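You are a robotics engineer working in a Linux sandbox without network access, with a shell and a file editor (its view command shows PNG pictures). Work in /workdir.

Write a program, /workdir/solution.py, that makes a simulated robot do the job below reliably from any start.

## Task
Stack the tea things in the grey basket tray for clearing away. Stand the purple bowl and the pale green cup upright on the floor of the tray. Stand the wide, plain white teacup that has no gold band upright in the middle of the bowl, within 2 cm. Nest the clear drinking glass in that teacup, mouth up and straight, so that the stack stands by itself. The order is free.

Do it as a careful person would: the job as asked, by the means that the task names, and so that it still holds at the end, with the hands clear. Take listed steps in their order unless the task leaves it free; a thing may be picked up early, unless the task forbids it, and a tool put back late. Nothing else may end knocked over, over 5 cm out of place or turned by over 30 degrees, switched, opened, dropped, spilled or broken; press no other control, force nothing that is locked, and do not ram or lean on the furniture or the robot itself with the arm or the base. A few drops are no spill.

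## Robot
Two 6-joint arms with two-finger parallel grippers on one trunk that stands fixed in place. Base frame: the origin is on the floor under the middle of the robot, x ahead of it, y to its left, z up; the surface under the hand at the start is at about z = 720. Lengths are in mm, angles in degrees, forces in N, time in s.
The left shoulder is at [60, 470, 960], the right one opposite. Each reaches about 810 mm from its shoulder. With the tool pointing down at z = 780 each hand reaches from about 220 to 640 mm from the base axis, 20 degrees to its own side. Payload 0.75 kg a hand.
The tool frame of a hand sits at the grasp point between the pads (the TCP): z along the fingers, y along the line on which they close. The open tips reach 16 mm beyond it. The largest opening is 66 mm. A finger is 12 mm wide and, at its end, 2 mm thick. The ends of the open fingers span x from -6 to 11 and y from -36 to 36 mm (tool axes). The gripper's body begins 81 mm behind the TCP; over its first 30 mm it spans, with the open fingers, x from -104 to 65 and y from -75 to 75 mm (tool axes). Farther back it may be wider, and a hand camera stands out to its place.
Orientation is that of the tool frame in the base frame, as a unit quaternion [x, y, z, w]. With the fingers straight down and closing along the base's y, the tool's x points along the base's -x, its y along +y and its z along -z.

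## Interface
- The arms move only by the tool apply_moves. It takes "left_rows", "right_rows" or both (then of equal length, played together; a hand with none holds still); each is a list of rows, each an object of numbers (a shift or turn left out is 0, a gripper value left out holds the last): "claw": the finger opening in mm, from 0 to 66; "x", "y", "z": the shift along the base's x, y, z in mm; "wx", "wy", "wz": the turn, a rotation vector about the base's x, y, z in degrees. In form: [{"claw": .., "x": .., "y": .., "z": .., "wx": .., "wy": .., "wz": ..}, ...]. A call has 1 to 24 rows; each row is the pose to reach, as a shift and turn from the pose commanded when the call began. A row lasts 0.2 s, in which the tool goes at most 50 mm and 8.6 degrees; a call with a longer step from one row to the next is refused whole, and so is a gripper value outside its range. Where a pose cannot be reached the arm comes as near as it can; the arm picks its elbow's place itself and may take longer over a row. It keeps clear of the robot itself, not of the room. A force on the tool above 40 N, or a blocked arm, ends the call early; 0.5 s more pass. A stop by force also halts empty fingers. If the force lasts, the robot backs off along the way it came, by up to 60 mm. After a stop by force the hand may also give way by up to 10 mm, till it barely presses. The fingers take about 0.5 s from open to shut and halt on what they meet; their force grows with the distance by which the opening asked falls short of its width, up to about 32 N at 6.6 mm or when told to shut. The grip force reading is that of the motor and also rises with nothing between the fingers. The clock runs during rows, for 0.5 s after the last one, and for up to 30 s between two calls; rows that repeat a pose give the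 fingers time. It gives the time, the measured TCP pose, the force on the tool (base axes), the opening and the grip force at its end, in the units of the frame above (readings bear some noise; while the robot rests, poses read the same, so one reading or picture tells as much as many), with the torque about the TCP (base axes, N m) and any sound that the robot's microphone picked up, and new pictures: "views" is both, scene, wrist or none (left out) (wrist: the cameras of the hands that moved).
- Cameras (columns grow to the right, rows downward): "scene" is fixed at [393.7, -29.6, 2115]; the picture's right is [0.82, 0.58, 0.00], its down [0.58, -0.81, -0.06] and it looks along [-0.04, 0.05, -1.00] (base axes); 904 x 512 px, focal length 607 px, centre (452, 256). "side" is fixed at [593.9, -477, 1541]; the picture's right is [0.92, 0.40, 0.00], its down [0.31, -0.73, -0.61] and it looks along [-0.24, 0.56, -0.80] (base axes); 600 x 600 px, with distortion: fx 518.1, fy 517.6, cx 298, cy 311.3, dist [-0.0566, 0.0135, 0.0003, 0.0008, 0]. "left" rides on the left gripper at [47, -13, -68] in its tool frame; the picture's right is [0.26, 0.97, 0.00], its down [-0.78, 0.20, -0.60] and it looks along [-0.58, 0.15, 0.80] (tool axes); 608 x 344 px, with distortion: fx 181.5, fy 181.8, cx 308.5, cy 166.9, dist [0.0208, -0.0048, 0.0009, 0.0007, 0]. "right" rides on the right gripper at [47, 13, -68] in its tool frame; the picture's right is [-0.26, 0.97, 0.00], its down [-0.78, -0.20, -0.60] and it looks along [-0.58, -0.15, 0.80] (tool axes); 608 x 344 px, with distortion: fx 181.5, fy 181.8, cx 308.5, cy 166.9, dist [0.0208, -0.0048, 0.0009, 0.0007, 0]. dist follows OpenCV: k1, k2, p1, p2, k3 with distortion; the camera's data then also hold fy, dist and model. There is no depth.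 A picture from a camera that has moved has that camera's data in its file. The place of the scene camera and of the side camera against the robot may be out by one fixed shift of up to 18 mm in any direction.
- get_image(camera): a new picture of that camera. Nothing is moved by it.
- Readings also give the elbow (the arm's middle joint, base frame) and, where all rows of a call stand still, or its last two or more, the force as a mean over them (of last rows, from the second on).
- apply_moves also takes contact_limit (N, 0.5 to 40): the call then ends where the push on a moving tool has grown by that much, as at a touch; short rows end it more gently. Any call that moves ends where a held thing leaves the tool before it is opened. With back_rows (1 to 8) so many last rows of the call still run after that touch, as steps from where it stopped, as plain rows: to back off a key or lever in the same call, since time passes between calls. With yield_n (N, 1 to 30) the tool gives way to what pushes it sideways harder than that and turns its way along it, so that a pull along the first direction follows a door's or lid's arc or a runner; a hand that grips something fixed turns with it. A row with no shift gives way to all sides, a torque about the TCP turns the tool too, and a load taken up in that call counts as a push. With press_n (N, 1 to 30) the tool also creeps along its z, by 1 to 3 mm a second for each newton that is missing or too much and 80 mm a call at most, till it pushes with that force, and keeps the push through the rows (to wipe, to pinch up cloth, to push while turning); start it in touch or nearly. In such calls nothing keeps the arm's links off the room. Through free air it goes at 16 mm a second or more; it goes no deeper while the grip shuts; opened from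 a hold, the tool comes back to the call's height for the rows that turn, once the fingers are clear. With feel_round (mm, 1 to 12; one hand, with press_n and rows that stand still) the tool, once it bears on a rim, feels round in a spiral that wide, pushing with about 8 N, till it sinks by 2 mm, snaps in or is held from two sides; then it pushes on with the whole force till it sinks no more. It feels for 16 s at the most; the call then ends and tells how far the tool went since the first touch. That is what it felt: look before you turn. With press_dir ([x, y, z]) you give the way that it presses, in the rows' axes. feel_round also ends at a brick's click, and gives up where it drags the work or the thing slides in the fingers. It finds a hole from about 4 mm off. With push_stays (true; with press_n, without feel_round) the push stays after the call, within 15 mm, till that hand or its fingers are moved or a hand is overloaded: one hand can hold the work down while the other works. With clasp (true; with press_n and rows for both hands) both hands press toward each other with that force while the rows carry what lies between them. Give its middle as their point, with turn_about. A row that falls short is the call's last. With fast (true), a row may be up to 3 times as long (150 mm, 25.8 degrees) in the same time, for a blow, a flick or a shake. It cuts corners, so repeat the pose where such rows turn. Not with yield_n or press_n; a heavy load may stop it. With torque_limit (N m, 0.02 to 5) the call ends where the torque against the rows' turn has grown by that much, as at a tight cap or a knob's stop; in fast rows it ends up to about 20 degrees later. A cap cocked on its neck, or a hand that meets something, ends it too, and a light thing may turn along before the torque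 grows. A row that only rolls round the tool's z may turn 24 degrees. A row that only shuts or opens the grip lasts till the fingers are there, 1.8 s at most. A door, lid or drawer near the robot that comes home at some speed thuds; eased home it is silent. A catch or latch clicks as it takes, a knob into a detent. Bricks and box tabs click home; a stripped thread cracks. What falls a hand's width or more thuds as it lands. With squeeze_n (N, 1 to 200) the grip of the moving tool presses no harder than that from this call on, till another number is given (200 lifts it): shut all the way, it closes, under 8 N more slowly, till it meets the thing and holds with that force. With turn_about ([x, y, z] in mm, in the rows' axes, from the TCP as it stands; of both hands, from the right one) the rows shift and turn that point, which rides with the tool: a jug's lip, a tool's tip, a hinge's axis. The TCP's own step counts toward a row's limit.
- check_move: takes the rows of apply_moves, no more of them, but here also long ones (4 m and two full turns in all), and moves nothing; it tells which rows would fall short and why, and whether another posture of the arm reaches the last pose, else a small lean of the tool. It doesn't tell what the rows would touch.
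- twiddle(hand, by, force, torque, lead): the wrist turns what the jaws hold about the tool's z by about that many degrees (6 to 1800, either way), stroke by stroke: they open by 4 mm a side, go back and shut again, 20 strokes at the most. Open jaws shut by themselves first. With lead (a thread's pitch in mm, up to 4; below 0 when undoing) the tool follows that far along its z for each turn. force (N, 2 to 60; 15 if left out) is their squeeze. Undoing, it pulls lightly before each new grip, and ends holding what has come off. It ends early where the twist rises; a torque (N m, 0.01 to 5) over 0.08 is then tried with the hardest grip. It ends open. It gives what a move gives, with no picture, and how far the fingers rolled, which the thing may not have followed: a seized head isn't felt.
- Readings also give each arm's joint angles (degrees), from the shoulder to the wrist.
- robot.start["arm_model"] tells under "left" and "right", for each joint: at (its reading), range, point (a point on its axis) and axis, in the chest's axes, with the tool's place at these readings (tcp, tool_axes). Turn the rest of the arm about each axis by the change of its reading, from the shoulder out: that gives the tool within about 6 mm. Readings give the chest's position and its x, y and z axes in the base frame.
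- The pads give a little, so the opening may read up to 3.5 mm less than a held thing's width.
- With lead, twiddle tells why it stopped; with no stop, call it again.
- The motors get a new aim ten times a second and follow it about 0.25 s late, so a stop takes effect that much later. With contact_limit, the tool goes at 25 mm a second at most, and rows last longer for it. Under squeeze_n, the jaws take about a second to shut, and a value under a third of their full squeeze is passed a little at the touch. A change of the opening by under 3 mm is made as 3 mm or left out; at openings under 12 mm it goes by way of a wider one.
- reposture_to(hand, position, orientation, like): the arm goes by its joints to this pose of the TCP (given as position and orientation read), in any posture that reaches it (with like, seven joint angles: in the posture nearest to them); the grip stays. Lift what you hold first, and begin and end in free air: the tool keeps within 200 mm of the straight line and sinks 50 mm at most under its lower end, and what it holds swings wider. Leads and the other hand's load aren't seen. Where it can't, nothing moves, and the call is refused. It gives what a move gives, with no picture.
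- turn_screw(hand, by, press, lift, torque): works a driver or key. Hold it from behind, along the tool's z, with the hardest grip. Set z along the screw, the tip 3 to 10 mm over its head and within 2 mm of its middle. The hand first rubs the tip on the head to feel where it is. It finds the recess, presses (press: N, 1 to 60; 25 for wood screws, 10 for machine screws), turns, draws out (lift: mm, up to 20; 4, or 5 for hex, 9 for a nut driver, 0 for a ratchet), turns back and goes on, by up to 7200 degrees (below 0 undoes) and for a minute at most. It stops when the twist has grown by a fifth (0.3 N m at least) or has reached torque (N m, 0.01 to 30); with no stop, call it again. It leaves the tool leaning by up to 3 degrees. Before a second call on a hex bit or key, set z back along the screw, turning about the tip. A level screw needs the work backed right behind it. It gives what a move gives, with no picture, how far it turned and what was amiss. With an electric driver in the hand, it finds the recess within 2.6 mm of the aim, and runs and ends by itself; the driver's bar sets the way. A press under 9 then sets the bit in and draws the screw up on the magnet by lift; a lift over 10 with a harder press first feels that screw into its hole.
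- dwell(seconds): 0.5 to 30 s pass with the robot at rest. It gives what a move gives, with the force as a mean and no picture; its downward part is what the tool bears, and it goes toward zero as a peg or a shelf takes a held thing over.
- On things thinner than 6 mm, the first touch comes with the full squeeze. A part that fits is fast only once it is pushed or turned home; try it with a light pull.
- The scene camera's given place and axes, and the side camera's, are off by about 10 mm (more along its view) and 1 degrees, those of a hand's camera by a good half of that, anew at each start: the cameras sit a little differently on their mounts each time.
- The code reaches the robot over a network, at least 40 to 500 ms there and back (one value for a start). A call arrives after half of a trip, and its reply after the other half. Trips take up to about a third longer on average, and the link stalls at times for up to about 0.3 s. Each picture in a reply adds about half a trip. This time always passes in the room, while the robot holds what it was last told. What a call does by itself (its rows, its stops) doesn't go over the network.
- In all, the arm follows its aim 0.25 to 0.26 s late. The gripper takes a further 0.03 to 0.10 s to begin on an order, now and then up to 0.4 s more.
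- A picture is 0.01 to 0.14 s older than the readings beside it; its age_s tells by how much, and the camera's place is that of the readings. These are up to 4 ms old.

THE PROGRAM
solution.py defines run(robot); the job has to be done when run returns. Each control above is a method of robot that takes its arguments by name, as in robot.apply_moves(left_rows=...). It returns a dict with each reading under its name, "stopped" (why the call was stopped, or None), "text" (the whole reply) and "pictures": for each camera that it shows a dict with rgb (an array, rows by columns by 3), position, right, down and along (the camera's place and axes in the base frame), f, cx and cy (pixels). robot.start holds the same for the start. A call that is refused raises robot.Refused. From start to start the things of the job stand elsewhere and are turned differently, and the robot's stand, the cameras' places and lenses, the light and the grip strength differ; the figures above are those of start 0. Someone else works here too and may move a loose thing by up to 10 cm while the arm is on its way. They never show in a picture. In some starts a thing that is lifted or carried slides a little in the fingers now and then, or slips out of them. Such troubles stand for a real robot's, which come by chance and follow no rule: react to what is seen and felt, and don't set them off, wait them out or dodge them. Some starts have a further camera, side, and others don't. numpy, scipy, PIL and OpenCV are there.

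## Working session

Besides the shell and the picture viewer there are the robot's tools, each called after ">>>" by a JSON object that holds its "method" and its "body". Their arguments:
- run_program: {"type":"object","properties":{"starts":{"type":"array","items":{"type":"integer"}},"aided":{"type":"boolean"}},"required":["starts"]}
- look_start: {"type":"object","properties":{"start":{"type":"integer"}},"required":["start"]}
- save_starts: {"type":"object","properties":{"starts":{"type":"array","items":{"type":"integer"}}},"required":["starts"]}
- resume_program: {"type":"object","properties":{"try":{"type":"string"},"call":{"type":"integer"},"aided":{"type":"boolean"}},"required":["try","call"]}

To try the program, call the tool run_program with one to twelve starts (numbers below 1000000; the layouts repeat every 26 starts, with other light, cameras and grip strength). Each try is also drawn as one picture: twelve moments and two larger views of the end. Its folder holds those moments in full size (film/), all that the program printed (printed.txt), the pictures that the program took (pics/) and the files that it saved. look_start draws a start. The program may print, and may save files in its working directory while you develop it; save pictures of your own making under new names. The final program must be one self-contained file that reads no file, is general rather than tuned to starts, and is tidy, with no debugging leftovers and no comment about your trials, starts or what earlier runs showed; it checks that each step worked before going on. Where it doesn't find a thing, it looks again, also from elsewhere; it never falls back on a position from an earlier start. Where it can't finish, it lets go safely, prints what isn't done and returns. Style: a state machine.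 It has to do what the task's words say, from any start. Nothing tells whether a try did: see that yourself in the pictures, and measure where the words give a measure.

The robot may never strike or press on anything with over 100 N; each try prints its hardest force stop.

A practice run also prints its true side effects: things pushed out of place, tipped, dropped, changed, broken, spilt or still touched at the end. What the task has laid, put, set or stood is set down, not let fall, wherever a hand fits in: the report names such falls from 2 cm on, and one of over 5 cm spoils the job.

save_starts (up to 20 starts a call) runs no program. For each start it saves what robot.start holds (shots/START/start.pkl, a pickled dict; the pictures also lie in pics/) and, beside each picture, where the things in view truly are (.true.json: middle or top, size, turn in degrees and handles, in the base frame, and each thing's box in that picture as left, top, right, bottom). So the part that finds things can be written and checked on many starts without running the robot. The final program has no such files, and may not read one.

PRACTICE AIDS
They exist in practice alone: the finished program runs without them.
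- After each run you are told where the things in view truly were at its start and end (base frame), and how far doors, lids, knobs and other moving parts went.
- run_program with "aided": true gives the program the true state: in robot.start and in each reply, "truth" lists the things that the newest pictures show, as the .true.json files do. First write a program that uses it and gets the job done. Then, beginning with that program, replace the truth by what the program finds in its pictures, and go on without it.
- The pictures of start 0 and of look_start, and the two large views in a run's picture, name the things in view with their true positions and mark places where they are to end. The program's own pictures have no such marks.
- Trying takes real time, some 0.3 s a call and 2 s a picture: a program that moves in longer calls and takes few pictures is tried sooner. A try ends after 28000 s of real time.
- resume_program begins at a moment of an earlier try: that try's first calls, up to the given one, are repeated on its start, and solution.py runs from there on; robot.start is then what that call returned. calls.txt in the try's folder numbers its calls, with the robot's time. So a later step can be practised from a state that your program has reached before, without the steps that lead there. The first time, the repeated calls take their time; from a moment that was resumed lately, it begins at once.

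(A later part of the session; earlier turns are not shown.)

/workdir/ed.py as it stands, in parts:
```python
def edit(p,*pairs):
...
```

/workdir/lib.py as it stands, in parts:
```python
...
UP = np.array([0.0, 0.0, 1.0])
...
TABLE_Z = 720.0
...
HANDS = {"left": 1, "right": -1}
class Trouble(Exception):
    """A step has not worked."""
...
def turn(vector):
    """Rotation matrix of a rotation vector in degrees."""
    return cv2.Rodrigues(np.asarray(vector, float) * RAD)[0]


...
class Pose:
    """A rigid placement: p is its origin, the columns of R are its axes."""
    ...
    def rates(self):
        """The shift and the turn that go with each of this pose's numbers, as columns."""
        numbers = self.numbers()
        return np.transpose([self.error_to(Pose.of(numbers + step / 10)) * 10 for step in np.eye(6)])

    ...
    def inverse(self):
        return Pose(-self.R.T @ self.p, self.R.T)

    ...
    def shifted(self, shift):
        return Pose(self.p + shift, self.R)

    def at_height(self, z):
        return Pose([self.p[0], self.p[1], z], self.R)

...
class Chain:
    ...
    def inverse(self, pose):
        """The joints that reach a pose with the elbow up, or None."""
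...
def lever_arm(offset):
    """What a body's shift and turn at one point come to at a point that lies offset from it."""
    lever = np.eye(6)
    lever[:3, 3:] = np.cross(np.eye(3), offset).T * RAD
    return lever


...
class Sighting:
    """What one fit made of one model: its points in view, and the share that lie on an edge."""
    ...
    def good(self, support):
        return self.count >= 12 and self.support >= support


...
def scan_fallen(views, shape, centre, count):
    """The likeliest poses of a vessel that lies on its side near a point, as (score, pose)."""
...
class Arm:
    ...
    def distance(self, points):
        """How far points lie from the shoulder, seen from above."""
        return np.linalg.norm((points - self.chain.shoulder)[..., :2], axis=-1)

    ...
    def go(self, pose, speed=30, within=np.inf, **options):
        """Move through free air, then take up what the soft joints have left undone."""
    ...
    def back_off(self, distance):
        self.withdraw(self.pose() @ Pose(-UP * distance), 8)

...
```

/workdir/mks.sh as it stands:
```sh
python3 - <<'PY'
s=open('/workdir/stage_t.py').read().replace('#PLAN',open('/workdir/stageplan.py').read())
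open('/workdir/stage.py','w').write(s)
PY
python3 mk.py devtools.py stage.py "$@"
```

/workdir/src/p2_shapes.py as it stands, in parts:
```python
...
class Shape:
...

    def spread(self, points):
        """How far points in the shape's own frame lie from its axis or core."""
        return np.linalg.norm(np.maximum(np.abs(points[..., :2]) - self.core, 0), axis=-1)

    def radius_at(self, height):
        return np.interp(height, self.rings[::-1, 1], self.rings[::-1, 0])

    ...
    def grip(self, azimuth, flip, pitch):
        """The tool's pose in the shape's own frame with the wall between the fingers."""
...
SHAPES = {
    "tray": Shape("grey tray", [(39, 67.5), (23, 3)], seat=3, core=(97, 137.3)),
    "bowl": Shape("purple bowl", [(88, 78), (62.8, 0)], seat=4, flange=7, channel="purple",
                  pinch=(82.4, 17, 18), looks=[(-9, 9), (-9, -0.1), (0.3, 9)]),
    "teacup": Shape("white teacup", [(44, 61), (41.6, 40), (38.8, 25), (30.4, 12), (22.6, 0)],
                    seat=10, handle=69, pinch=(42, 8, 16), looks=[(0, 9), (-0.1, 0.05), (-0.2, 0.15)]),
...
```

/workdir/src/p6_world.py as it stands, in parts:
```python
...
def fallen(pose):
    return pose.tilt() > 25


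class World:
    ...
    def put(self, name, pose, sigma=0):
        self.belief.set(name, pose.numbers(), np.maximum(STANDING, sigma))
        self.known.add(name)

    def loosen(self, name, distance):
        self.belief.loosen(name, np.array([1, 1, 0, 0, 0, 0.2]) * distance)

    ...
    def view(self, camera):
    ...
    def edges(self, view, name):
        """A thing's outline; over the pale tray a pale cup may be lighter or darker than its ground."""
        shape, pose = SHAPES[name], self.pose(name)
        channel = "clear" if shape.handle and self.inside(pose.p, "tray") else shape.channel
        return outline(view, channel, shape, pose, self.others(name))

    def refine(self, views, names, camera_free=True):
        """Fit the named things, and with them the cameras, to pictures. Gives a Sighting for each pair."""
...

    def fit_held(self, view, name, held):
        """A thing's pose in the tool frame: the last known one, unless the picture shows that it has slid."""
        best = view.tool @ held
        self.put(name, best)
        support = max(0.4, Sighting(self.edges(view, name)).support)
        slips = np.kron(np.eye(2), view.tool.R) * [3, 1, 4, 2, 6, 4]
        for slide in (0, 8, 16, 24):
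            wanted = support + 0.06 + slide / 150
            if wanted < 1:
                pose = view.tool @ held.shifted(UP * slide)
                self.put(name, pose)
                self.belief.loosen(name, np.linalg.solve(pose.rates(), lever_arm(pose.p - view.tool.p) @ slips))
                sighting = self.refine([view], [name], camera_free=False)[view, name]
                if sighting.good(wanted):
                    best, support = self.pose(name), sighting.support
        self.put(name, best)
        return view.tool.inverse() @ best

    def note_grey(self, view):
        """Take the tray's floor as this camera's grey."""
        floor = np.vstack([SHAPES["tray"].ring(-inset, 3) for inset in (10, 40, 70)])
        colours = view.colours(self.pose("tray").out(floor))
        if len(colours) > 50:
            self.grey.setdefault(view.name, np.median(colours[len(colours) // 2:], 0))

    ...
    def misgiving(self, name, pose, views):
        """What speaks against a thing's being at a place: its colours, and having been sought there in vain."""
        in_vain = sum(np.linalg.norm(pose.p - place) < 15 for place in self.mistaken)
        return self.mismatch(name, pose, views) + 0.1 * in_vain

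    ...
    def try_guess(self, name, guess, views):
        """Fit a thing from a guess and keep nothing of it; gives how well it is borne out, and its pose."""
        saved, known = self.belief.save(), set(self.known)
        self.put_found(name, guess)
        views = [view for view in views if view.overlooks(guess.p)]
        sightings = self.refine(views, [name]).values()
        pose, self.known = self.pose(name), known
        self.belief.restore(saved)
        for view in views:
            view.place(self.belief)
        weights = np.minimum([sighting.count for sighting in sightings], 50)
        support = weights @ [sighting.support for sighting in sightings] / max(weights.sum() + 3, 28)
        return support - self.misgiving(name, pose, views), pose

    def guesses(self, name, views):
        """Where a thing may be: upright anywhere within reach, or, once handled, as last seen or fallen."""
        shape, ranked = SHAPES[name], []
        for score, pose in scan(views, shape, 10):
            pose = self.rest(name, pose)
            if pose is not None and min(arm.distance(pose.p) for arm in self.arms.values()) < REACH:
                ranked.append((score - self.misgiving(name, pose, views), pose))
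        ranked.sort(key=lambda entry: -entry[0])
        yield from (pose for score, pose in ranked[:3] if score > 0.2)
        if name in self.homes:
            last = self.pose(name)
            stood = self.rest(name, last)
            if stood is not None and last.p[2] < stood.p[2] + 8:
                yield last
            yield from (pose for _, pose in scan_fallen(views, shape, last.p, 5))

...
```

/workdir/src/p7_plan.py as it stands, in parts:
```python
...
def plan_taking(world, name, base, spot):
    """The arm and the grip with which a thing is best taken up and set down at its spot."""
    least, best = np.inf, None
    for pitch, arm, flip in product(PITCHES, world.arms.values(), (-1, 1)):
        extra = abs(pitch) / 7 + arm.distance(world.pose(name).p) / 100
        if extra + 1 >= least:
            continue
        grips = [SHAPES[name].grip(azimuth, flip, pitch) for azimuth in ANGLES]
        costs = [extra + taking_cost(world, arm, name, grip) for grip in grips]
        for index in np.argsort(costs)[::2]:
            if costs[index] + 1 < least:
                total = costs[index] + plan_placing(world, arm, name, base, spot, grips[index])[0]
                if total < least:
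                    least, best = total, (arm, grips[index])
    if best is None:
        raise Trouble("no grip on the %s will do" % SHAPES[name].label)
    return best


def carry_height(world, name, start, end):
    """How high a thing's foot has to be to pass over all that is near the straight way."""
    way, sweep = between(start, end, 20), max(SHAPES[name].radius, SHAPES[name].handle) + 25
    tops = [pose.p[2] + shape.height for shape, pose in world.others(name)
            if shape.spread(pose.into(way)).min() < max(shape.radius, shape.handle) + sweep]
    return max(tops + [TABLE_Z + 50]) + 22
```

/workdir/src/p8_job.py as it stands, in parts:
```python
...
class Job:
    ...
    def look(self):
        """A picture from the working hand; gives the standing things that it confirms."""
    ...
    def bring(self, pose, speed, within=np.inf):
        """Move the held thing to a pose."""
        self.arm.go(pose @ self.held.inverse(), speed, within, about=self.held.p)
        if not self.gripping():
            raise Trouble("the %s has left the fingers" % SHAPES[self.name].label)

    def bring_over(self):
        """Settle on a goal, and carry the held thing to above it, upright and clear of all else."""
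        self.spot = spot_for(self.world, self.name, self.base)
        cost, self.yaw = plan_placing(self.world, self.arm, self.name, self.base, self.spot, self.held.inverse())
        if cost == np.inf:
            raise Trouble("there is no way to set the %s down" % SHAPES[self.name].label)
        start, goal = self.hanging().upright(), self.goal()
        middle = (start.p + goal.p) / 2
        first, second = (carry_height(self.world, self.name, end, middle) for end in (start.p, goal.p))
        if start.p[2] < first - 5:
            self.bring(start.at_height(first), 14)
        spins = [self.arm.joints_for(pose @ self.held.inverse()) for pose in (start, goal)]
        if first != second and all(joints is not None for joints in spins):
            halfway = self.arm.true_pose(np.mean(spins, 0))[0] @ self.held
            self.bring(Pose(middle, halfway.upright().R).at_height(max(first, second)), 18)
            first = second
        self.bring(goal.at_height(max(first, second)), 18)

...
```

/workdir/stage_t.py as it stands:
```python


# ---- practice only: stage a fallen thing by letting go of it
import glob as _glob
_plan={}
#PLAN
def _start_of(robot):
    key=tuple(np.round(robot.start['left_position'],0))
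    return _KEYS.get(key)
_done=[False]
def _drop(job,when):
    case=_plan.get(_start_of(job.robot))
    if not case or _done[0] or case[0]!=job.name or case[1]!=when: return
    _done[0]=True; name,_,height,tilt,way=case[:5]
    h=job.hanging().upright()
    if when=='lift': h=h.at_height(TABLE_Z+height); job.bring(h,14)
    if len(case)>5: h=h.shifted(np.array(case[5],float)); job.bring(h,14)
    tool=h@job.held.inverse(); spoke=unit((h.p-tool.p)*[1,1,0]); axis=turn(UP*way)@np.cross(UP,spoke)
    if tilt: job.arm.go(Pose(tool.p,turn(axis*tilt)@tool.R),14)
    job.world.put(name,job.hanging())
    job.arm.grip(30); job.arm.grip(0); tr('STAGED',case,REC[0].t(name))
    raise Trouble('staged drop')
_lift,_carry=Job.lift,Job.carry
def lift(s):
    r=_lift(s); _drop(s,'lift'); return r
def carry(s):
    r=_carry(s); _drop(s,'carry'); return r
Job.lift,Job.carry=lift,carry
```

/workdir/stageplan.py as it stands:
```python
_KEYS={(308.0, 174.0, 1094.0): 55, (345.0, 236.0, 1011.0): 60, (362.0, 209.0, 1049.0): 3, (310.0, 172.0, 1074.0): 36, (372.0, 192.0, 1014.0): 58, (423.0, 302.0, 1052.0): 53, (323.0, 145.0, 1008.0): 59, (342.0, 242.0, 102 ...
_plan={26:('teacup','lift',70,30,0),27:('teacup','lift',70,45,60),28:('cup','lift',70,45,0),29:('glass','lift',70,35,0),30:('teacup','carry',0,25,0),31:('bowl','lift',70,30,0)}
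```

View /workdir/v/a.png

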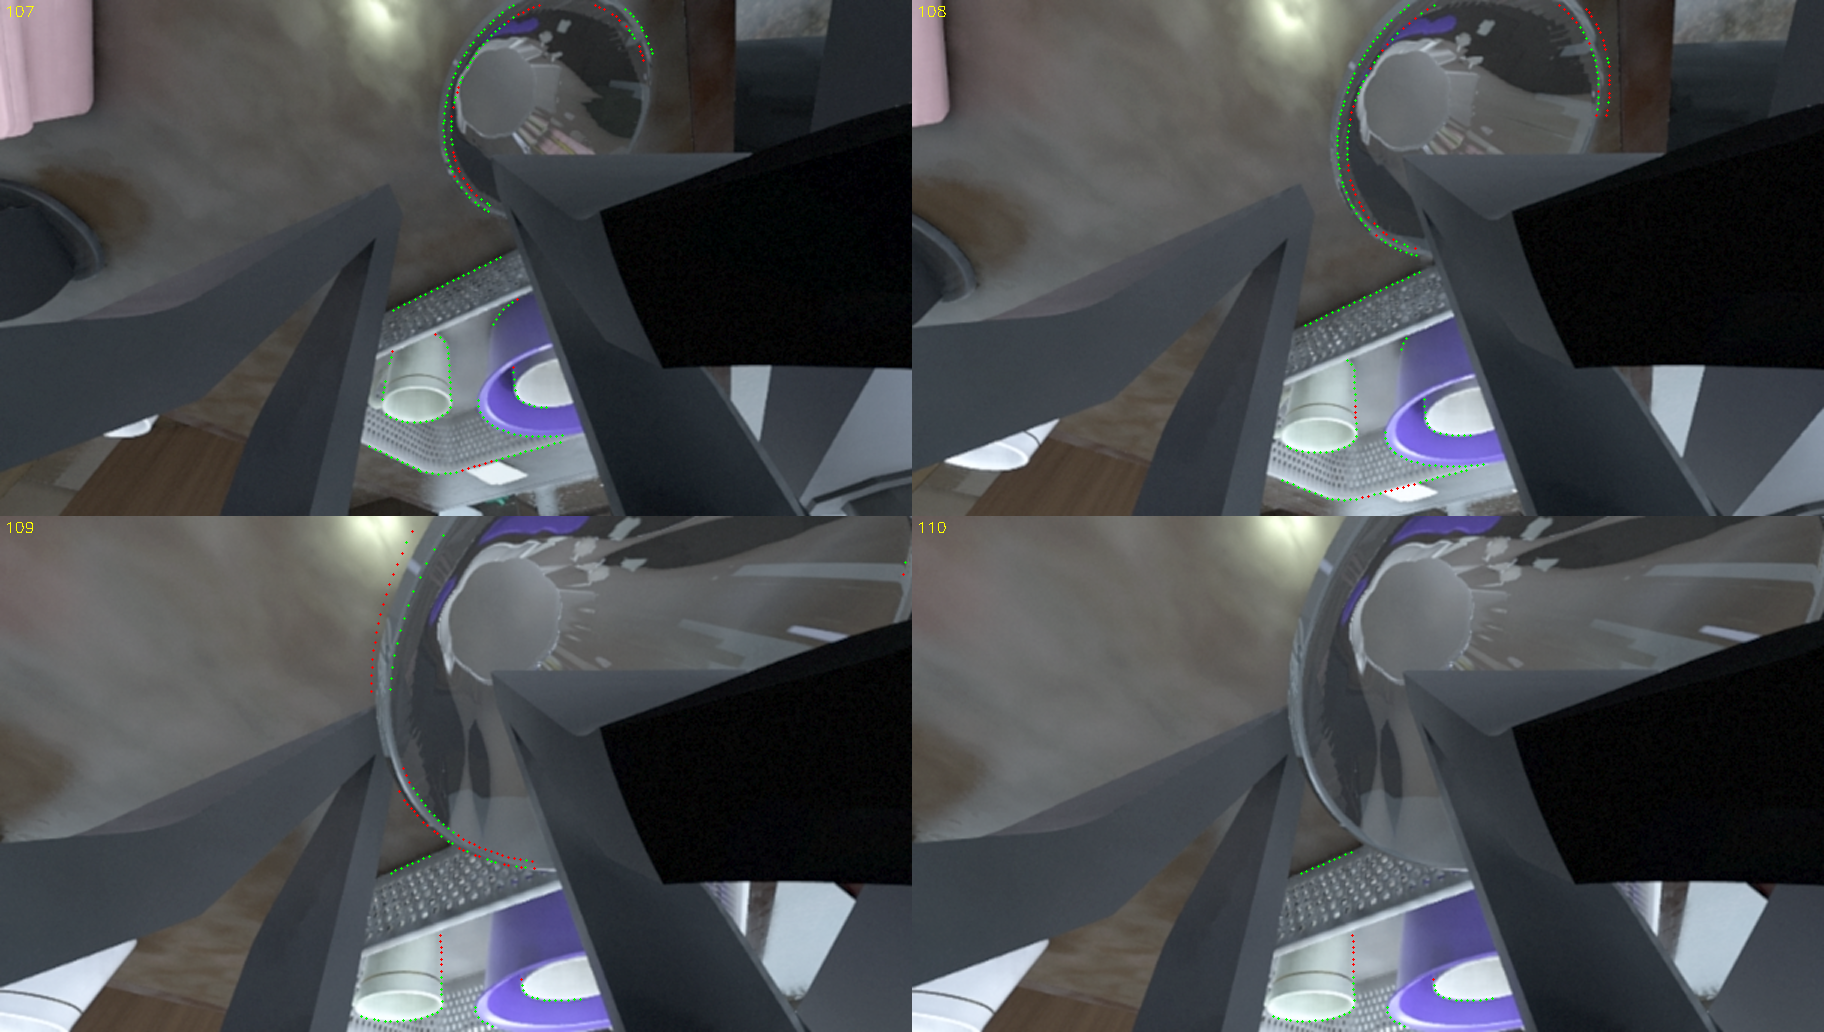

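```bash
cd /workdir && cat > x1.py <<'EOF'
from ed import edit
edit('src/p2_shapes.py',
(('    def spread(self','    def radius_at'),'''    def spread(self, points):
        """How far points in the shape's own frame lie from its axis or core; below 0 within the core."""
        beyond = np.abs(points[..., :2]) - self.core
        return np.linalg.norm(np.maximum(beyond, 0), axis=-1) + np.minimum(beyond.max(-1), 0)

'''))
edit('src/p6_world.py',
(('    def fit_held(self','    def note_grey'),'''    def fit_held(self, view, name, held):
        """A thing's pose in the tool frame: the last known one, unless the picture shows that it has slid."""
        best = view.tool @ held
        self.put(name, best)
        support = Sighting(self.edges(view, name)).support
        slips = np.kron(np.eye(2), view.tool.R) * [3, 1, 4, 2, 6, 4]
        for slide in (0, 8, 16, 24):
            wanted = max(0.4, support) + 0.06 + slide / 150
            if wanted < 1:
                pose = view.tool @ held.shifted(UP * slide)
                self.put(name, pose)
                self.belief.loosen(name, np.linalg.solve(pose.rates(), lever_arm(pose.p - view.tool.p) @ slips))
                sighting = self.refine([view], [name], camera_free=False)[view, name]
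                if sighting.good(wanted):
                    best, support = self.pose(name), sighting.support
        self.put(name, best)
        if support < 0.3:
            raise Trouble("the %s does not hang as it should" % SHAPES[name].label)
        return view.tool.inverse() @ best

'''),
('''        if name in self.homes:
            last''','''        if name in self.homes:
            last'''),
('''            yield from (pose for _, pose in scan_fallen(views, shape, last.p, 5))''',
'''            if not shape.flange:
                yield from (pose for _, pose in scan_fallen(views, shape, last.p, 5))'''),
('''        return support - self.misgiving(name, pose, views), pose''','''        return support - self.misgiving(name, pose, views) - 0.1 * fallen(guess), pose'''),
)
edit('src/p7_plan.py',
('''    """The arm and the grip with which a thing is best taken up and set down at its spot."""''',
'''    """The arm and the grip with which a thing is best taken up and set down at its spot.

    A hand's camera looks to one side, so one of the two ways round (flip) shows more of the thing.
    """'''),
('extra = abs(pitch) / 7 + arm.distance(world.pose(name).p) / 100','extra = abs(pitch) / 7 + arm.distance(world.pose(name).p) / 100 + 1.5 * (flip == HANDS[arm.name])'),
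('return max(tops + [TABLE_Z + 50]) + 22','return max(tops + [TABLE_Z + 40]) + 30'),
)
edit('src/p8_job.py',
('''            self.bring(start.at_height(first), 14)
''','''            self.bring(start.at_height(first), 14)
            self.look()
'''))
EOF
python3 x1.py && python3 mk.py devtools.py && python3 e7.py | cut -c1-230; (echo "_KEYS=$(cat keys.txt)"; cat <<'EOF'
_plan={26:('teacup','lift',70,30,0),32:('teacup','lift',60,55,-90),28:('cup','lift',55,70,90),29:('glass','lift',40,60,90),30:('teacup','carry',0,0,0),31:('cup','carry',0,0,0),33:('glass','carry',0,0,0),34:('bowl','carry',0,0,0)}
EOF
) > stageplan.py
python3 - <<'EOF'
s=open('/workdir/stage_t.py').read()
s=s.replace("    if tilt: job.arm.go(Pose(tool.p,turn(axis*tilt)@tool.R),14)\n","""    if tilt:
        o=[Pose(tool.p,turn(sg*axis*tilt)@tool.R) for sg in ((1,-1) if abs(way)==90 else (1,))]
        job.arm.go(min(o,key=job.arm.strain),14)
""").replace("job.arm.grip(30); job.arm.grip(0);","job.arm.grip(50); job.arm.back_off(25); job.arm.grip(0);")
open('/workdir/stage_t.py','w').write(s)
EOF
sh mks.sh
```

```text
(376, -15, -94) bowl l[-12 -60] p0 az-32 c0.5 r20 e74/69 1s | cup r[60 78] p0 az176 c1.0 r14 e72/65 1s | teacup l p0 az-57 c4.6 r5 e77/71 7s | glass r p0 az176 c0.6 r16 e66/58 1s
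(413, -83, 82) bowl l[24 66] p0 az-32 c1.9 r11 e92/87 2s | cup r[-54 -66] p-10 az-79 c0.3 r20 e85/79 2s | teacup l p0 az-57 c4.9 r5 e63/56 5s | glass r p0 az161 c0.4 r16 e65/57 1s
(440, 0, -90) bowl l[  0 -66] p0 az-163 c1.8 r20 e101/96 1s | cup r[60 72] p10 az-154 c2.6 r16 e55/47 2s | teacup l p0 az-57 c4.6 r5 e68/61 6s | glass r p0 az176 c1.0 r16 e65/57 1s
(448, -22, -79) bowl l[-24 -66] p0 az-32 c0.6 r14 e68/62 1s | cup r[60 54] p10 az-139 c1.9 r20 e56/48 2s | teacup l p0 az-57 c4.6 r5 e63/55 5s | glass r p0 az-169 c0.7 r16 e64/56 1s
(467, -19, -91) bowl l[-18 -66] p0 az-163 c1.3 r14 e96/91 0s | cup r[60 60] p10 az-154 c2.4 r19 e55/46 2s | teacup l p0 az-57 c4.7 r5 e62/55 5s | glass r p0 az176 c1.3 r16 e62/54 1s
(490, 20, -80) bowl l[  6 -78] p0 az-163 c1.4 r16 e94/89 1s | cup r[72 42] p20 az-109 c5.0 r9 e46/37 4s | teacup l p0 az-57 c4.8 r5 e65/57 5s | glass r p0 az176 c1.6 r16 e59/50 1s
(505, 0, -100) bowl l[ 12 -72] p0 az-163 c2.0 r15 e91/86 1s | cup r[66 60] p20 az-109 c2.1 r12 e55/48 3s | teacup l p0 az-57 c5.0 r5 e60/53 5s | glass r p0 az176 c2.3 r16 e56/46 1s
(500, -80, -90) bowl l[-42 -72] p19 az167 c1.5 r9 e75/71 4s | cup r[60 36] p0 az176 c1.2 r19 e62/54 1s | teacup l p10 az-87 c5.1 r6 e55/47 6s | glass r p0 az-169 c0.8 r16 e63/55 1s
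(460, 50, -90) bowl l[ 24 -72] p0 az-103 c1.9 r11 e104/99 1s | cup r[72 60] p32 az146 c3.1 r17 e49/43 4s | teacup l p10 az-87 c3.8 r6 e70/64 6s | glass r p0 az176 c2.0 r16 e57/48 1s
```

>>> {"method": "run_program", "body": {"starts": [26,32,28,29,30,31,33,34], "aided": true}}

```text
start 26: the program ran to its end; ended at 500 s after 234 calls; force stops 0; side effects: none; picture: runs/019_start26/film.png
truly, at the start (base frame, mm): purple plastic bowl middle [323.0, 320.0, 760.0], turned -24.0 degrees; grey basket tray top [441.0, -38.0, 723.0], turned -91.0 degrees; gold-banded cup middle [435.0, -304.0, 755.0], turned -90.0 degrees; teacup middle [520.0, 178.0, 751.0], turned -90.0 degrees; purple tub top [323.0, 320.0, 724.0], turned -24.0 degrees; drinking glass middle [320.0, -290.0, 774.0], turned -90.0 degrees; teacup top [520.0, 190.0, 727.0], turned -90.0 degrees; grey basket tray middle [441.0, -38.0, 754.0], turned -91.0 degrees; paper napkin middle [627.0, 353.0, 725.0], its own corners [[582.0, 407.0, 724.0], [599.0, 290.0, 725.0], [672.0, 300.0, 725.0], [656.0, 417.0, 725.0]], 100% lying open; paper napkin middle [630.0, 357.0, 724.0], its own corners [[587.0, 411.0, 724.0], [599.0, 294.0, 724.0], [673.0, 302.0, 724.0], [661.0, 419.0, 724.0]], 100% lying open; paper napkin middle [636.0, 349.0, 724.0], its own corners [[600.0, 408.0, 724.0], [599.0, 290.0, 724.0], [673.0, 290.0, 724.0], [673.0, 408.0, 724.0]], 100% lying open; small paper scrap middle [654.0, -73.0, 721.0], its own corners [[649.0, -62.0, 721.0], [649.0, -84.0, 721.0], [659.0, -84.0, 721.0], [659.0, -62.0, 720.0]], 100% lying open
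truly, at the end (base frame, mm): purple plastic bowl middle [382.0, -17.0, 763.0], turned -159.0 degrees; grey basket tray top [441.0, -38.0, 723.0], turned -91.0 degrees; gold-banded cup middle [519.0, -89.0, 758.0], turned 30.0 degrees; teacup middle [381.0, -27.0, 758.0], turned -131.0 degrees; purple tub top [382.0, -17.0, 727.0], turned -159.0 degrees; drinking glass middle [388.0, -18.0, 793.0], turned 46.0 degrees; teacup top [389.0, -18.0, 734.0], turned -131.0 degrees; pink tea box lid middle [520.0, -455.0, 765.0], turned 25.0 degrees; left zip lip middle [231.0, -645.0, 723.0], turned -86.0 degrees; pink tea box middle [520.0, -455.0, 743.0], turned 25.0 degrees; clear zip bag middle [298.0, -700.0, 727.0]; middle zip lip middle [235.0, -705.0, 723.0], turned -86.0 degrees; pink sugar box lid middle [565.0, -550.0, 765.0], turned 28.0 degrees; pink sugar box middle [565.0, -550.0, 743.0], turned 28.0 degrees; right zip lip middle [239.0, -764.0, 723.0], turned -86.0 degrees
truly, parts that move: bag clip catch turns from 0 (shut) to 35 (open) degrees: -0 at the start, -0 to -0 on the way, -0 at the end; bag clip arm turns from 0 (shut) to 70 (open) degrees: 0 at the start, 0 to 0 on the way, 0 at the end
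approach: the white teacup is not where it was
lift: staged drop

start 32: the program ran to its end; ended at 217 s after 133 calls; force stops 0; side effects: teacup was dropped, not set down; teacup was let fall 6 cm into its place; picture: runs/019_start32/film.png
truly, at the start (base frame, mm): purple plastic bowl middle [340.0, 282.0, 760.0], turned 152.0 degrees; grey basket tray top [467.0, -19.0, 723.0], turned -91.0 degrees; gold-banded cup middle [435.0, -254.0, 755.0], turned -90.0 degrees; teacup middle [520.0, 228.0, 751.0], turned -90.0 degrees; purple tub top [340.0, 282.0, 724.0], turned 152.0 degrees; drinking glass middle [320.0, -240.0, 774.0], turned -90.0 degrees; teacup top [520.0, 240.0, 727.0], turned -90.0 degrees; grey basket tray middle [467.0, -19.0, 754.0], turned -91.0 degrees
truly, at the end (base frame, mm): purple plastic bowl middle [402.0, -4.0, 763.0], turned 46.0 degrees; grey basket tray top [467.0, -19.0, 723.0], turned -91.0 degrees; gold-banded cup middle [543.0, -81.0, 758.0], turned 16.0 degrees; teacup middle [533.0, 184.0, 751.0], turned -122.0 degrees; purple tub top [402.0, -4.0, 727.0], turned 46.0 degrees; drinking glass middle [320.0, -240.0, 774.0], turned -90.0 degrees; teacup top [539.0, 194.0, 727.0], turned -122.0 degrees; paper napkin middle [627.0, 403.0, 725.0], its own corners [[582.0, 457.0, 724.0], [599.0, 340.0, 725.0], [672.0, 350.0, 725.0], [656.0, 467.0, 725.0]], 100% lying open; paper napkin middle [636.0, 399.0, 724.0], its own corners [[600.0, 458.0, 724.0], [599.0, 340.0, 724.0], [673.0, 340.0, 724.0], [674.0, 458.0, 724.0]], 100% lying open; grey basket tray middle [467.0, -19.0, 754.0], turned -91.0 degrees; small paper scrap middle [654.0, -23.0, 721.0], its own corners [[649.0, -12.0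, 721.0], [649.0, -34.0, 721.0], [659.0, -34.0, 721.0], [659.0, -12.0, 720.0]], 100% lying open; left zip lip middle [231.0, -595.0, 723.0], turned -86.0 degrees; clear zip bag middle [298.0, -650.0, 727.0]; pink tea box lid middle [520.0, -405.0, 765.0], turned 25.0 degrees; middle zip lip middle [235.0, -655.0, 723.0], turned -86.0 degrees; pink tea box middle [520.0, -405.0, 743.0], turned 25.0 degrees
truly, parts that move: bag clip catch turns from 0 (shut) to 35 (open) degrees: -0 at the start, -0 to -0 on the way, -0 at the end; bag clip arm turns from 0 (shut) to 70 (open) degrees: 0 at the start, 0 to 0 on the way, 0 at the end
lift: staged drop
recover: row 4 steps farther than a row can; nothing moved
recover: row 4 steps farther than a row can; nothing moved
recover: row 4 steps farther than a row can; nothing moved
recover: row 4 steps farther than a row can; nothing moved
recover: row 4 steps farther than a row can; nothing moved
recover: row 4 steps farther than a row can; nothing moved
recover: row 4 steps farther than a row can; nothing moved
recover: row 4 steps farther than a row can; nothing moved
recover: row 4 steps farther than a row can; nothing moved
recover: row 4 steps farther than a row can; nothing moved
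recover: row 4 steps farther than a row can; nothing moved
recover: row 4 steps farther than a row can; nothing moved
recover: row 4 steps farther than a row can; nothing moved
recover: row 4 steps farther than a row can; nothing moved
recover: row 4 steps farther than a row can; nothing moved
recover: row 4 steps farther than a row can; nothing moved
recover: row 4 steps farther than a row can; nothing moved
recover: row 4 steps farther than a row can; nothing moved
recover: row 4 steps farther than a row can; nothing moved
recover: row 4 steps farther than a row can; nothing moved
recover: row 4 steps farther than a row can; nothing moved
recover: row 4 steps farther than a row can; nothing moved
recover: row 4 steps farther than a row can; nothing moved
recover: row 4 steps farther than a row can; nothing moved
recover: row 4 steps farther than a row can; nothing moved
recover: row 4 steps farther than a row can; nothing moved
recover: row 4 steps farther than a row can; nothing moved
recover: row 4 steps farther than a row can; nothing moved
recover: row 4 steps farther than a row can; nothing moved
give_up: row 2 steps farther than a row can; nothing moved
Not done: the white teacup does not stand in the purple bowl.
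Not done: the drinking glass does not stand in the white teacup.

start 28: the program ran to its end; ended at 417 s after 193 calls; force stops 0; side effects: none; picture: runs/019_start28/film.png
truly, at the start (base frame, mm): purple plastic bowl middle [325.0, 306.0, 760.0], turned -28.0 degrees; grey basket tray top [440.0, 0.0, 723.0], turned -90.0 degrees; gold-banded cup middle [435.0, -254.0, 755.0], turned -90.0 degrees; teacup middle [520.0, 228.0, 751.0], turned -90.0 degrees; purple tub top [325.0, 306.0, 724.0], turned -28.0 degrees; drinking glass middle [320.0, -240.0, 774.0], turned -90.0 degrees; teacup top [520.0, 240.0, 727.0], turned -90.0 degrees; grey basket tray middle [440.0, 0.0, 754.0], turned -90.0 degrees
truly, at the end (base frame, mm): purple plastic bowl middle [378.0, 1.0, 763.0], turned -177.0 degrees; grey basket tray top [440.0, 0.0, 723.0], turned -90.0 degrees; gold-banded cup middle [525.0, -61.0, 758.0], turned -11.0 degrees; teacup middle [380.0, -11.0, 758.0], turned -119.0 degrees; purple tub top [378.0, 1.0, 727.0], turned -177.0 degrees; drinking glass middle [386.0, -1.0, 793.0], turned 15.0 degrees; teacup top [386.0, 0.0, 734.0], turned -119.0 degrees; left zip lip middle [231.0, -595.0, 723.0], turned -86.0 degrees; pink tea box lid middle [520.0, -405.0, 765.0], turned 25.0 degrees; clear zip bag middle [298.0, -650.0, 727.0]; middle zip lip middle [235.0, -655.0, 723.0], turned -86.0 degrees; pink tea box middle [520.0, -405.0, 743.0], turned 25.0 degrees; pink sugar box lid middle [565.0, -500.0, 765.0], turned 28.0 degrees; bag clip catch middle [505.0, -572.0, 725.0], turned to -0.0 degrees (shut 0.0, open 35.0); bag clip arm middle [482.0, -614.0, 725.0], turned to 0.0 degrees (shut 0.0, open 70.0);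 right zip lip middle [239.0, -714.0, 723.0], turned -86.0 degrees
truly, parts that move: bag clip catch turns from 0 (shut) to 35 (open) degrees: -0 at the start, -0 to -0 on the way, -0 at the end; bag clip arm turns from 0 (shut) to 70 (open) degrees: 0 at the start, 0 to 0 on the way, 0 at the end
approach: the purple bowl is not where it was
lift: staged drop

start 29: the program ran to its end; ended at 521 s after 226 calls; force stops 0; side effects: glass tipped; picture: runs/019_start29/film.png
truly, at the start (base frame, mm): purple plastic bowl middle [340.0, 277.0, 760.0], turned -121.0 degrees; grey basket tray top [376.0, -15.0, 723.0], turned -94.0 degrees; gold-banded cup middle [435.0, -254.0, 755.0], turned -90.0 degrees; teacup middle [520.0, 228.0, 751.0], turned -90.0 degrees; purple tub top [340.0, 277.0, 724.0], turned -121.0 degrees; drinking glass middle [320.0, -240.0, 774.0], turned -90.0 degrees; teacup top [520.0, 240.0, 727.0], turned -90.0 degrees; grey basket tray middle [376.0, -15.0, 754.0], turned -94.0 degrees; small paper scrap middle [654.0, -23.0, 721.0], its own corners [[649.0, -12.0, 721.0], [649.0, -34.0, 721.0], [659.0, -34.0, 721.0], [659.0, -12.0, 720.0]], 100% lying open; pink tea box lid middle [520.0, -405.0, 765.0], turned 25.0 degrees
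truly, at the end (base frame, mm): purple plastic bowl middle [317.0, -1.0, 763.0], turned -152.0 degrees; grey basket tray top [376.0, -15.0, 723.0], turned -94.0 degrees; gold-banded cup middle [464.0, -76.0, 758.0], turned 13.0 degrees; teacup middle [319.0, -10.0, 758.0], turned -118.0 degrees; purple tub top [317.0, -1.0, 727.0], turned -152.0 degrees; drinking glass middle [303.0, -205.0, 751.0], turned -109.0 degrees; teacup top [324.0, 0.0, 734.0], turned -118.0 degrees; left zip lip middle [231.0, -595.0, 723.0], turned -86.0 degrees; clear zip bag middle [298.0, -650.0, 727.0]; pink tea box lid middle [520.0, -405.0, 765.0], turned 25.0 degrees; middle zip lip middle [235.0, -655.0, 723.0], turned -86.0 degrees; pink tea box middle [520.0, -405.0, 743.0], turned 25.0 degrees; pink sugar box lid middle [565.0, -500.0, 765.0], turned 28.0 degrees; right zip lip middle [239.0, -714.0, 723.0], turned -86.0 degrees; bag clip catch middle [505.0, -572.0, 725.0], turned to -0.0 degrees (shut 0.0, open 35.0); bag clip arm middle [482.0, -613.0, 725.0], turned to 0.0 degrees (shut 0.0, open 70.0)
truly, parts that move: bag clip catch turns from 0 (shut) to 35 (open) degrees: -0 at the start, -0 to -0 on the way, -0 at the end; bag clip arm turns from 0 (shut) to 70 (open) degrees: 0 at the start, 0 to 0 on the way, 0 at the end
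approach: the purple bowl is not where it was
lift: staged drop
approach: no grip on the drinking glass will do
approach: the drinking glass is not where it was
approach: the drinking glass is not where it was
approach: a pose is out of the right arm's reach
approach: no grip on the drinking glass will do
approach: no grip on the drinking glass will do
Not done: the drinking glass does not stand in the white teacup.

start 30: the program ran to its end; ended at 319 s after 154 calls; force stops 0; side effects: teacup was dropped, not set down; teacup was let fall 9 cm into its place; picture: runs/019_start30/film.png
truly, at the start (base frame, mm): purple plastic bowl middle [314.0, 345.0, 760.0], turned -143.0 degrees; grey basket tray top [413.0, -83.0, 723.0], turned 82.0 degrees; gold-banded cup middle [435.0, -304.0, 755.0], turned -90.0 degrees; teacup middle [520.0, 178.0, 751.0], turned -90.0 degrees; purple tub top [314.0, 345.0, 724.0], turned -143.0 degrees; drinking glass middle [320.0, -290.0, 774.0], turned -90.0 degrees; teacup top [520.0, 190.0, 727.0], turned -90.0 degrees; grey basket tray middle [413.0, -83.0, 754.0], turned 82.0 degrees; paper napkin middle [627.0, 353.0, 725.0], its own corners [[582.0, 407.0, 724.0], [599.0, 290.0, 725.0], [672.0, 300.0, 725.0], [656.0, 417.0, 725.0]], 100% lying open; paper napkin middle [630.0, 357.0, 724.0], its own corners [[587.0, 411.0, 724.0], [599.0, 294.0, 724.0], [673.0, 302.0, 724.0], [661.0, 419.0, 724.0]], 100% lying open; paper napkin middle [636.0, 349.0, 724.0], its own corners [[600.0, 408.0, 724.0], [599.0, 290.0, 724.0], [673.0, 290.0, 724.0], [673.0, 408.0, 724.0]], 100% lying open; small paper scrap middle [654.0, -73.0, 721.0], its own corners [[649.0, -62.0, 721.0], [649.0, -84.0, 721.0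], [659.0, -84.0, 721.0], [659.0, -62.0, 720.0]], 100% lying open
truly, at the end (base frame, mm): purple plastic bowl middle [350.0, -54.0, 763.0], turned -50.0 degrees; grey basket tray top [413.0, -83.0, 723.0], turned 82.0 degrees; gold-banded cup middle [493.0, -147.0, 758.0], turned -19.0 degrees; teacup middle [340.0, -59.0, 758.0], turned -140.0 degrees; purple tub top [350.0, -54.0, 727.0], turned -50.0 degrees; drinking glass middle [350.0, -51.0, 793.0], turned -28.0 degrees; teacup top [349.0, -52.0, 734.0], turned -140.0 degrees; pink tea box lid middle [520.0, -455.0, 765.0], turned 25.0 degrees; left zip lip middle [231.0, -645.0, 723.0], turned -86.0 degrees; pink tea box middle [520.0, -455.0, 743.0], turned 25.0 degrees; clear zip bag middle [298.0, -700.0, 727.0]; middle zip lip middle [235.0, -705.0, 723.0], turned -86.0 degrees; pink sugar box lid middle [565.0, -550.0, 765.0], turned 28.0 degrees; pink sugar box middle [565.0, -550.0, 743.0], turned 28.0 degrees; bag clip arm middle [482.0, -664.0, 725.0], turned to 0.0 degrees (shut 0.0, open 70.0); yellow bag clip middle [483.0, -669.0, 725.0], turned 62.0 degrees
truly, parts that move: bag clip catch turns from 0 (shut) to 35 (open) degrees: -0 at the start, -0 to -0 on the way, -0 at the end; bag clip arm turns from 0 (shut) to 70 (open) degrees: 0 at the start, 0 to 0 on the way, 0 at the end
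carry: staged drop

start 31: the program ran to its end; ended at 354 s after 152 calls; force stops 0; side effects: cup was dropped, not set down; gold-banded cup was let fall 10 cm into its place; picture: runs/019_start31/film.png
truly, at the start (base frame, mm): purple plastic bowl middle [324.0, 354.0, 760.0], turned 135.0 degrees; grey basket tray top [448.0, -22.0, 723.0], turned -79.0 degrees; gold-banded cup middle [435.0, -254.0, 755.0], turned -90.0 degrees; teacup middle [520.0, 228.0, 751.0], turned -90.0 degrees; purple tub top [324.0, 354.0, 724.0], turned 135.0 degrees; drinking glass middle [320.0, -240.0, 774.0], turned -90.0 degrees; teacup top [520.0, 240.0, 727.0], turned -90.0 degrees; grey basket tray middle [448.0, -22.0, 754.0], turned -79.0 degrees; small paper scrap middle [654.0, -23.0, 721.0], its own corners [[649.0, -12.0, 721.0], [649.0, -34.0, 721.0], [659.0, -34.0, 721.0], [659.0, -12.0, 720.0]], 100% lying open; pink tea box lid middle [520.0, -405.0, 765.0], turned 25.0 degrees; pink tea box middle [520.0, -405.0, 743.0], turned 25.0 degrees
truly, at the end (base frame, mm): purple plastic bowl middle [380.0, -12.0, 763.0], turned 164.0 degrees; grey basket tray top [448.0, -22.0, 723.0], turned -79.0 degrees; gold-banded cup middle [529.0, -75.0, 758.0], turned 20.0 degrees; teacup middle [379.0, -24.0, 758.0], turned -117.0 degrees; purple tub top [380.0, -12.0, 727.0], turned 164.0 degrees; drinking glass middle [385.0, -13.0, 793.0], turned -13.0 degrees; teacup top [385.0, -14.0, 734.0], turned -117.0 degrees; left zip lip middle [231.0, -595.0, 723.0], turned -86.0 degrees; pink tea box lid middle [520.0, -405.0, 765.0], turned 25.0 degrees; clear zip bag middle [298.0, -650.0, 727.0]; middle zip lip middle [235.0, -655.0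, 723.0], turned -86.0 degrees; pink tea box middle [520.0, -405.0, 743.0], turned 25.0 degrees; pink sugar box lid middle [565.0, -500.0, 765.0], turned 28.0 degrees; bag clip arm middle [482.0, -613.0, 725.0], turned to 0.0 degrees (shut 0.0, open 70.0); right zip lip middle [239.0, -714.0, 723.0], turned -86.0 degrees; yellow bag clip middle [483.0, -619.0, 725.0], turned 62.0 degrees
truly, parts that move: bag clip catch turns from 0 (shut) to 35 (open) degrees: -0 at the start, -0 to -0 on the way, -0 at the end; bag clip arm turns from 0 (shut) to 70 (open) degrees: 0 at the start, 0 to 0 on the way, 0 at the end
carry: staged drop

start 33: the program ran to its end; ended at 322 s after 150 calls; force stops 0; side effects: none; picture: runs/019_start33/film.png
truly, at the start (base frame, mm): purple plastic bowl middle [319.0, 280.0, 760.0], turned -168.0 degrees; grey basket tray top [453.0, -52.0, 723.0], turned 93.0 degrees; gold-banded cup middle [435.0, -304.0, 755.0], turned -90.0 degrees; teacup middle [520.0, 178.0, 751.0], turned -90.0 degrees; purple tub top [319.0, 280.0, 724.0], turned -168.0 degrees; drinking glass middle [320.0, -290.0, 774.0], turned -90.0 degrees; teacup top [520.0, 190.0, 727.0], turned -90.0 degrees; grey basket tray middle [453.0, -52.0, 754.0], turned 93.0 degrees; paper napkin middle [627.0, 353.0, 725.0], its own corners [[582.0, 407.0, 724.0], [599.0, 290.0, 725.0], [672.0, 300.0, 725.0], [656.0, 417.0, 725.0]], 100% lying open; paper napkin middle [636.0, 349.0, 724.0], its own corners [[600.0, 408.0, 724.0], [599.0, 290.0, 724.0], [673.0, 290.0, 724.0], [673.0, 408.0, 724.0]], 100% lying open; small paper scrap middle [654.0, -73.0, 721.0], its own corners [[649.0, -62.0, 721.0], [649.0, -84.0, 721.0], [659.0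, -84.0, 721.0], [659.0, -62.0, 720.0]], 100% lying open
truly, at the end (base frame, mm): purple plastic bowl middle [389.0, -30.0, 763.0], turned 70.0 degrees; grey basket tray top [453.0, -52.0, 723.0], turned 93.0 degrees; gold-banded cup middle [528.0, -98.0, 758.0], turned 39.0 degrees; teacup middle [388.0, -41.0, 758.0], turned -120.0 degrees; purple tub top [389.0, -30.0, 727.0], turned 70.0 degrees; drinking glass middle [394.0, -30.0, 793.0], turned 18.0 degrees; teacup top [394.0, -31.0, 734.0], turned -120.0 degrees; left zip lip middle [231.0, -645.0, 723.0], turned -86.0 degrees; pink tea box lid middle [520.0, -455.0, 765.0], turned 25.0 degrees; pink tea box middle [520.0, -455.0, 743.0], turned 25.0 degrees; clear zip bag middle [298.0, -700.0, 727.0]; middle zip lip middle [235.0, -705.0, 723.0], turned -86.0 degrees; pink sugar box lid middle [565.0, -550.0, 765.0], turned 28.0 degrees; pink sugar box middle [565.0, -550.0, 743.0], turned 28.0 degrees; right zip lip middle [239.0, -764.0, 723.0], turned -86.0 degrees
truly, parts that move: bag clip catch turns from 0 (shut) to 35 (open) degrees: -0 at the start, -0 to -0 on the way, -0 at the end; bag clip arm turns from 0 (shut) to 70 (open) degrees: 0 at the start, 0 to 0 on the way, 0 at the end
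carry: staged drop

start 34: the program ran to its end; ended at 305 s after 150 calls; force stops 0; side effects: purple tub was dropped, not set down; purple plastic bowl was let fall 9 cm into its place; picture: runs/019_start34/film.png
truly, at the start (base frame, mm): purple plastic bowl middle [364.0, 344.0, 760.0], turned 4.0 degrees; grey basket tray top [400.0, 2.0, 723.0], turned 88.0 degrees; gold-banded cup middle [435.0, -254.0, 755.0], turned -90.0 degrees; teacup middle [520.0, 228.0, 751.0], turned -90.0 degrees; purple tub top [364.0, 344.0, 724.0], turned 4.0 degrees; drinking glass middle [320.0, -240.0, 774.0], turned -90.0 degrees; teacup top [520.0, 240.0, 727.0], turned -90.0 degrees; grey basket tray middle [400.0, 2.0, 754.0], turned 88.0 degrees; paper napkin middle [627.0, 404.0, 725.0], its own corners [[582.0, 457.0, 724.0], [599.0, 340.0, 725.0], [672.0, 350.0, 725.0], [656.0, 467.0, 725.0]], 100% lying open; paper napkin middle [630.0, 407.0, 724.0], its own corners [[587.0, 462.0, 724.0], [599.0, 344.0, 724.0], [673.0, 352.0, 724.0], [660.0, 469.0, 724.0]], 100% lying open; paper napkin middle [636.0, 399.0, 724.0], its own corners [[599.0, 458.0, 724.0], [599.0, 340.0, 724.0], [673.0, 340.0, 724.0], [673.0, 458.0, 724.0]], 100% lying open; pink tea box lid middle [520.0, -405.0, 765.0], turned 25.0 degrees; small paper scrap middle [654.0, -23.0, 721.0], its own corners [[649.0, -12.0, 721.0], [649.0, -34.0, 721.0], [659.0, -34.0, 721.0], [659.0, -12.0, 720.0]], 100% lying open; pink tea box middle [520.0, -405.0, 743.0], turned 25.0 degrees
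truly, at the end (base frame, mm): purple plastic bowl middle [334.0, 29.0, 763.0], turned -174.0 degrees; grey basket tray top [400.0, 2.0, 723.0], turned 88.0 degrees; gold-banded cup middle [469.0, -50.0, 758.0], turned 33.0 degrees; teacup middle [334.0, 21.0, 758.0], turned -118.0 degrees; purple tub top [334.0, 29.0, 727.0], turned -174.0 degrees; drinking glass middle [341.0, 32.0, 793.0], turned 13.0 degrees; teacup top [340.0, 32.0, 734.0], turned -118.0 degrees; left zip lip middle [231.0, -595.0, 723.0], turned -86.0 degrees; clear zip bag middle [298.0, -650.0, 727.0]; pink tea box lid middle [520.0, -405.0, 765.0], turned 25.0 degrees; middle zip lip middle [235.0, -655.0, 723.0], turned -86.0 degrees; pink tea box middle [520.0, -405.0, 743.0], turned 25.0 degrees; pink sugar box lid middle [565.0, -500.0, 765.0], turned 28.0 degrees; right zip lip middle [239.0, -714.0, 723.0], turned -86.0 degrees; bag clip arm middle [482.0, -613.0, 725.0], turned to 0.0 degrees (shut 0.0, open 70.0); yellow bag clip middle [483.0, -619.0, 725.0], turned 62.0 degrees
truly, parts that move: bag clip catch turns from 0 (shut) to 35 (open) degrees: -0 at the start, -0 to -0 on the way, -0 at the end; bag clip arm turns from 0 (shut) to 70 (open) degrees: 0 at the start, 0 to 0 on the way, 0 at the end
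carry: staged drop
```

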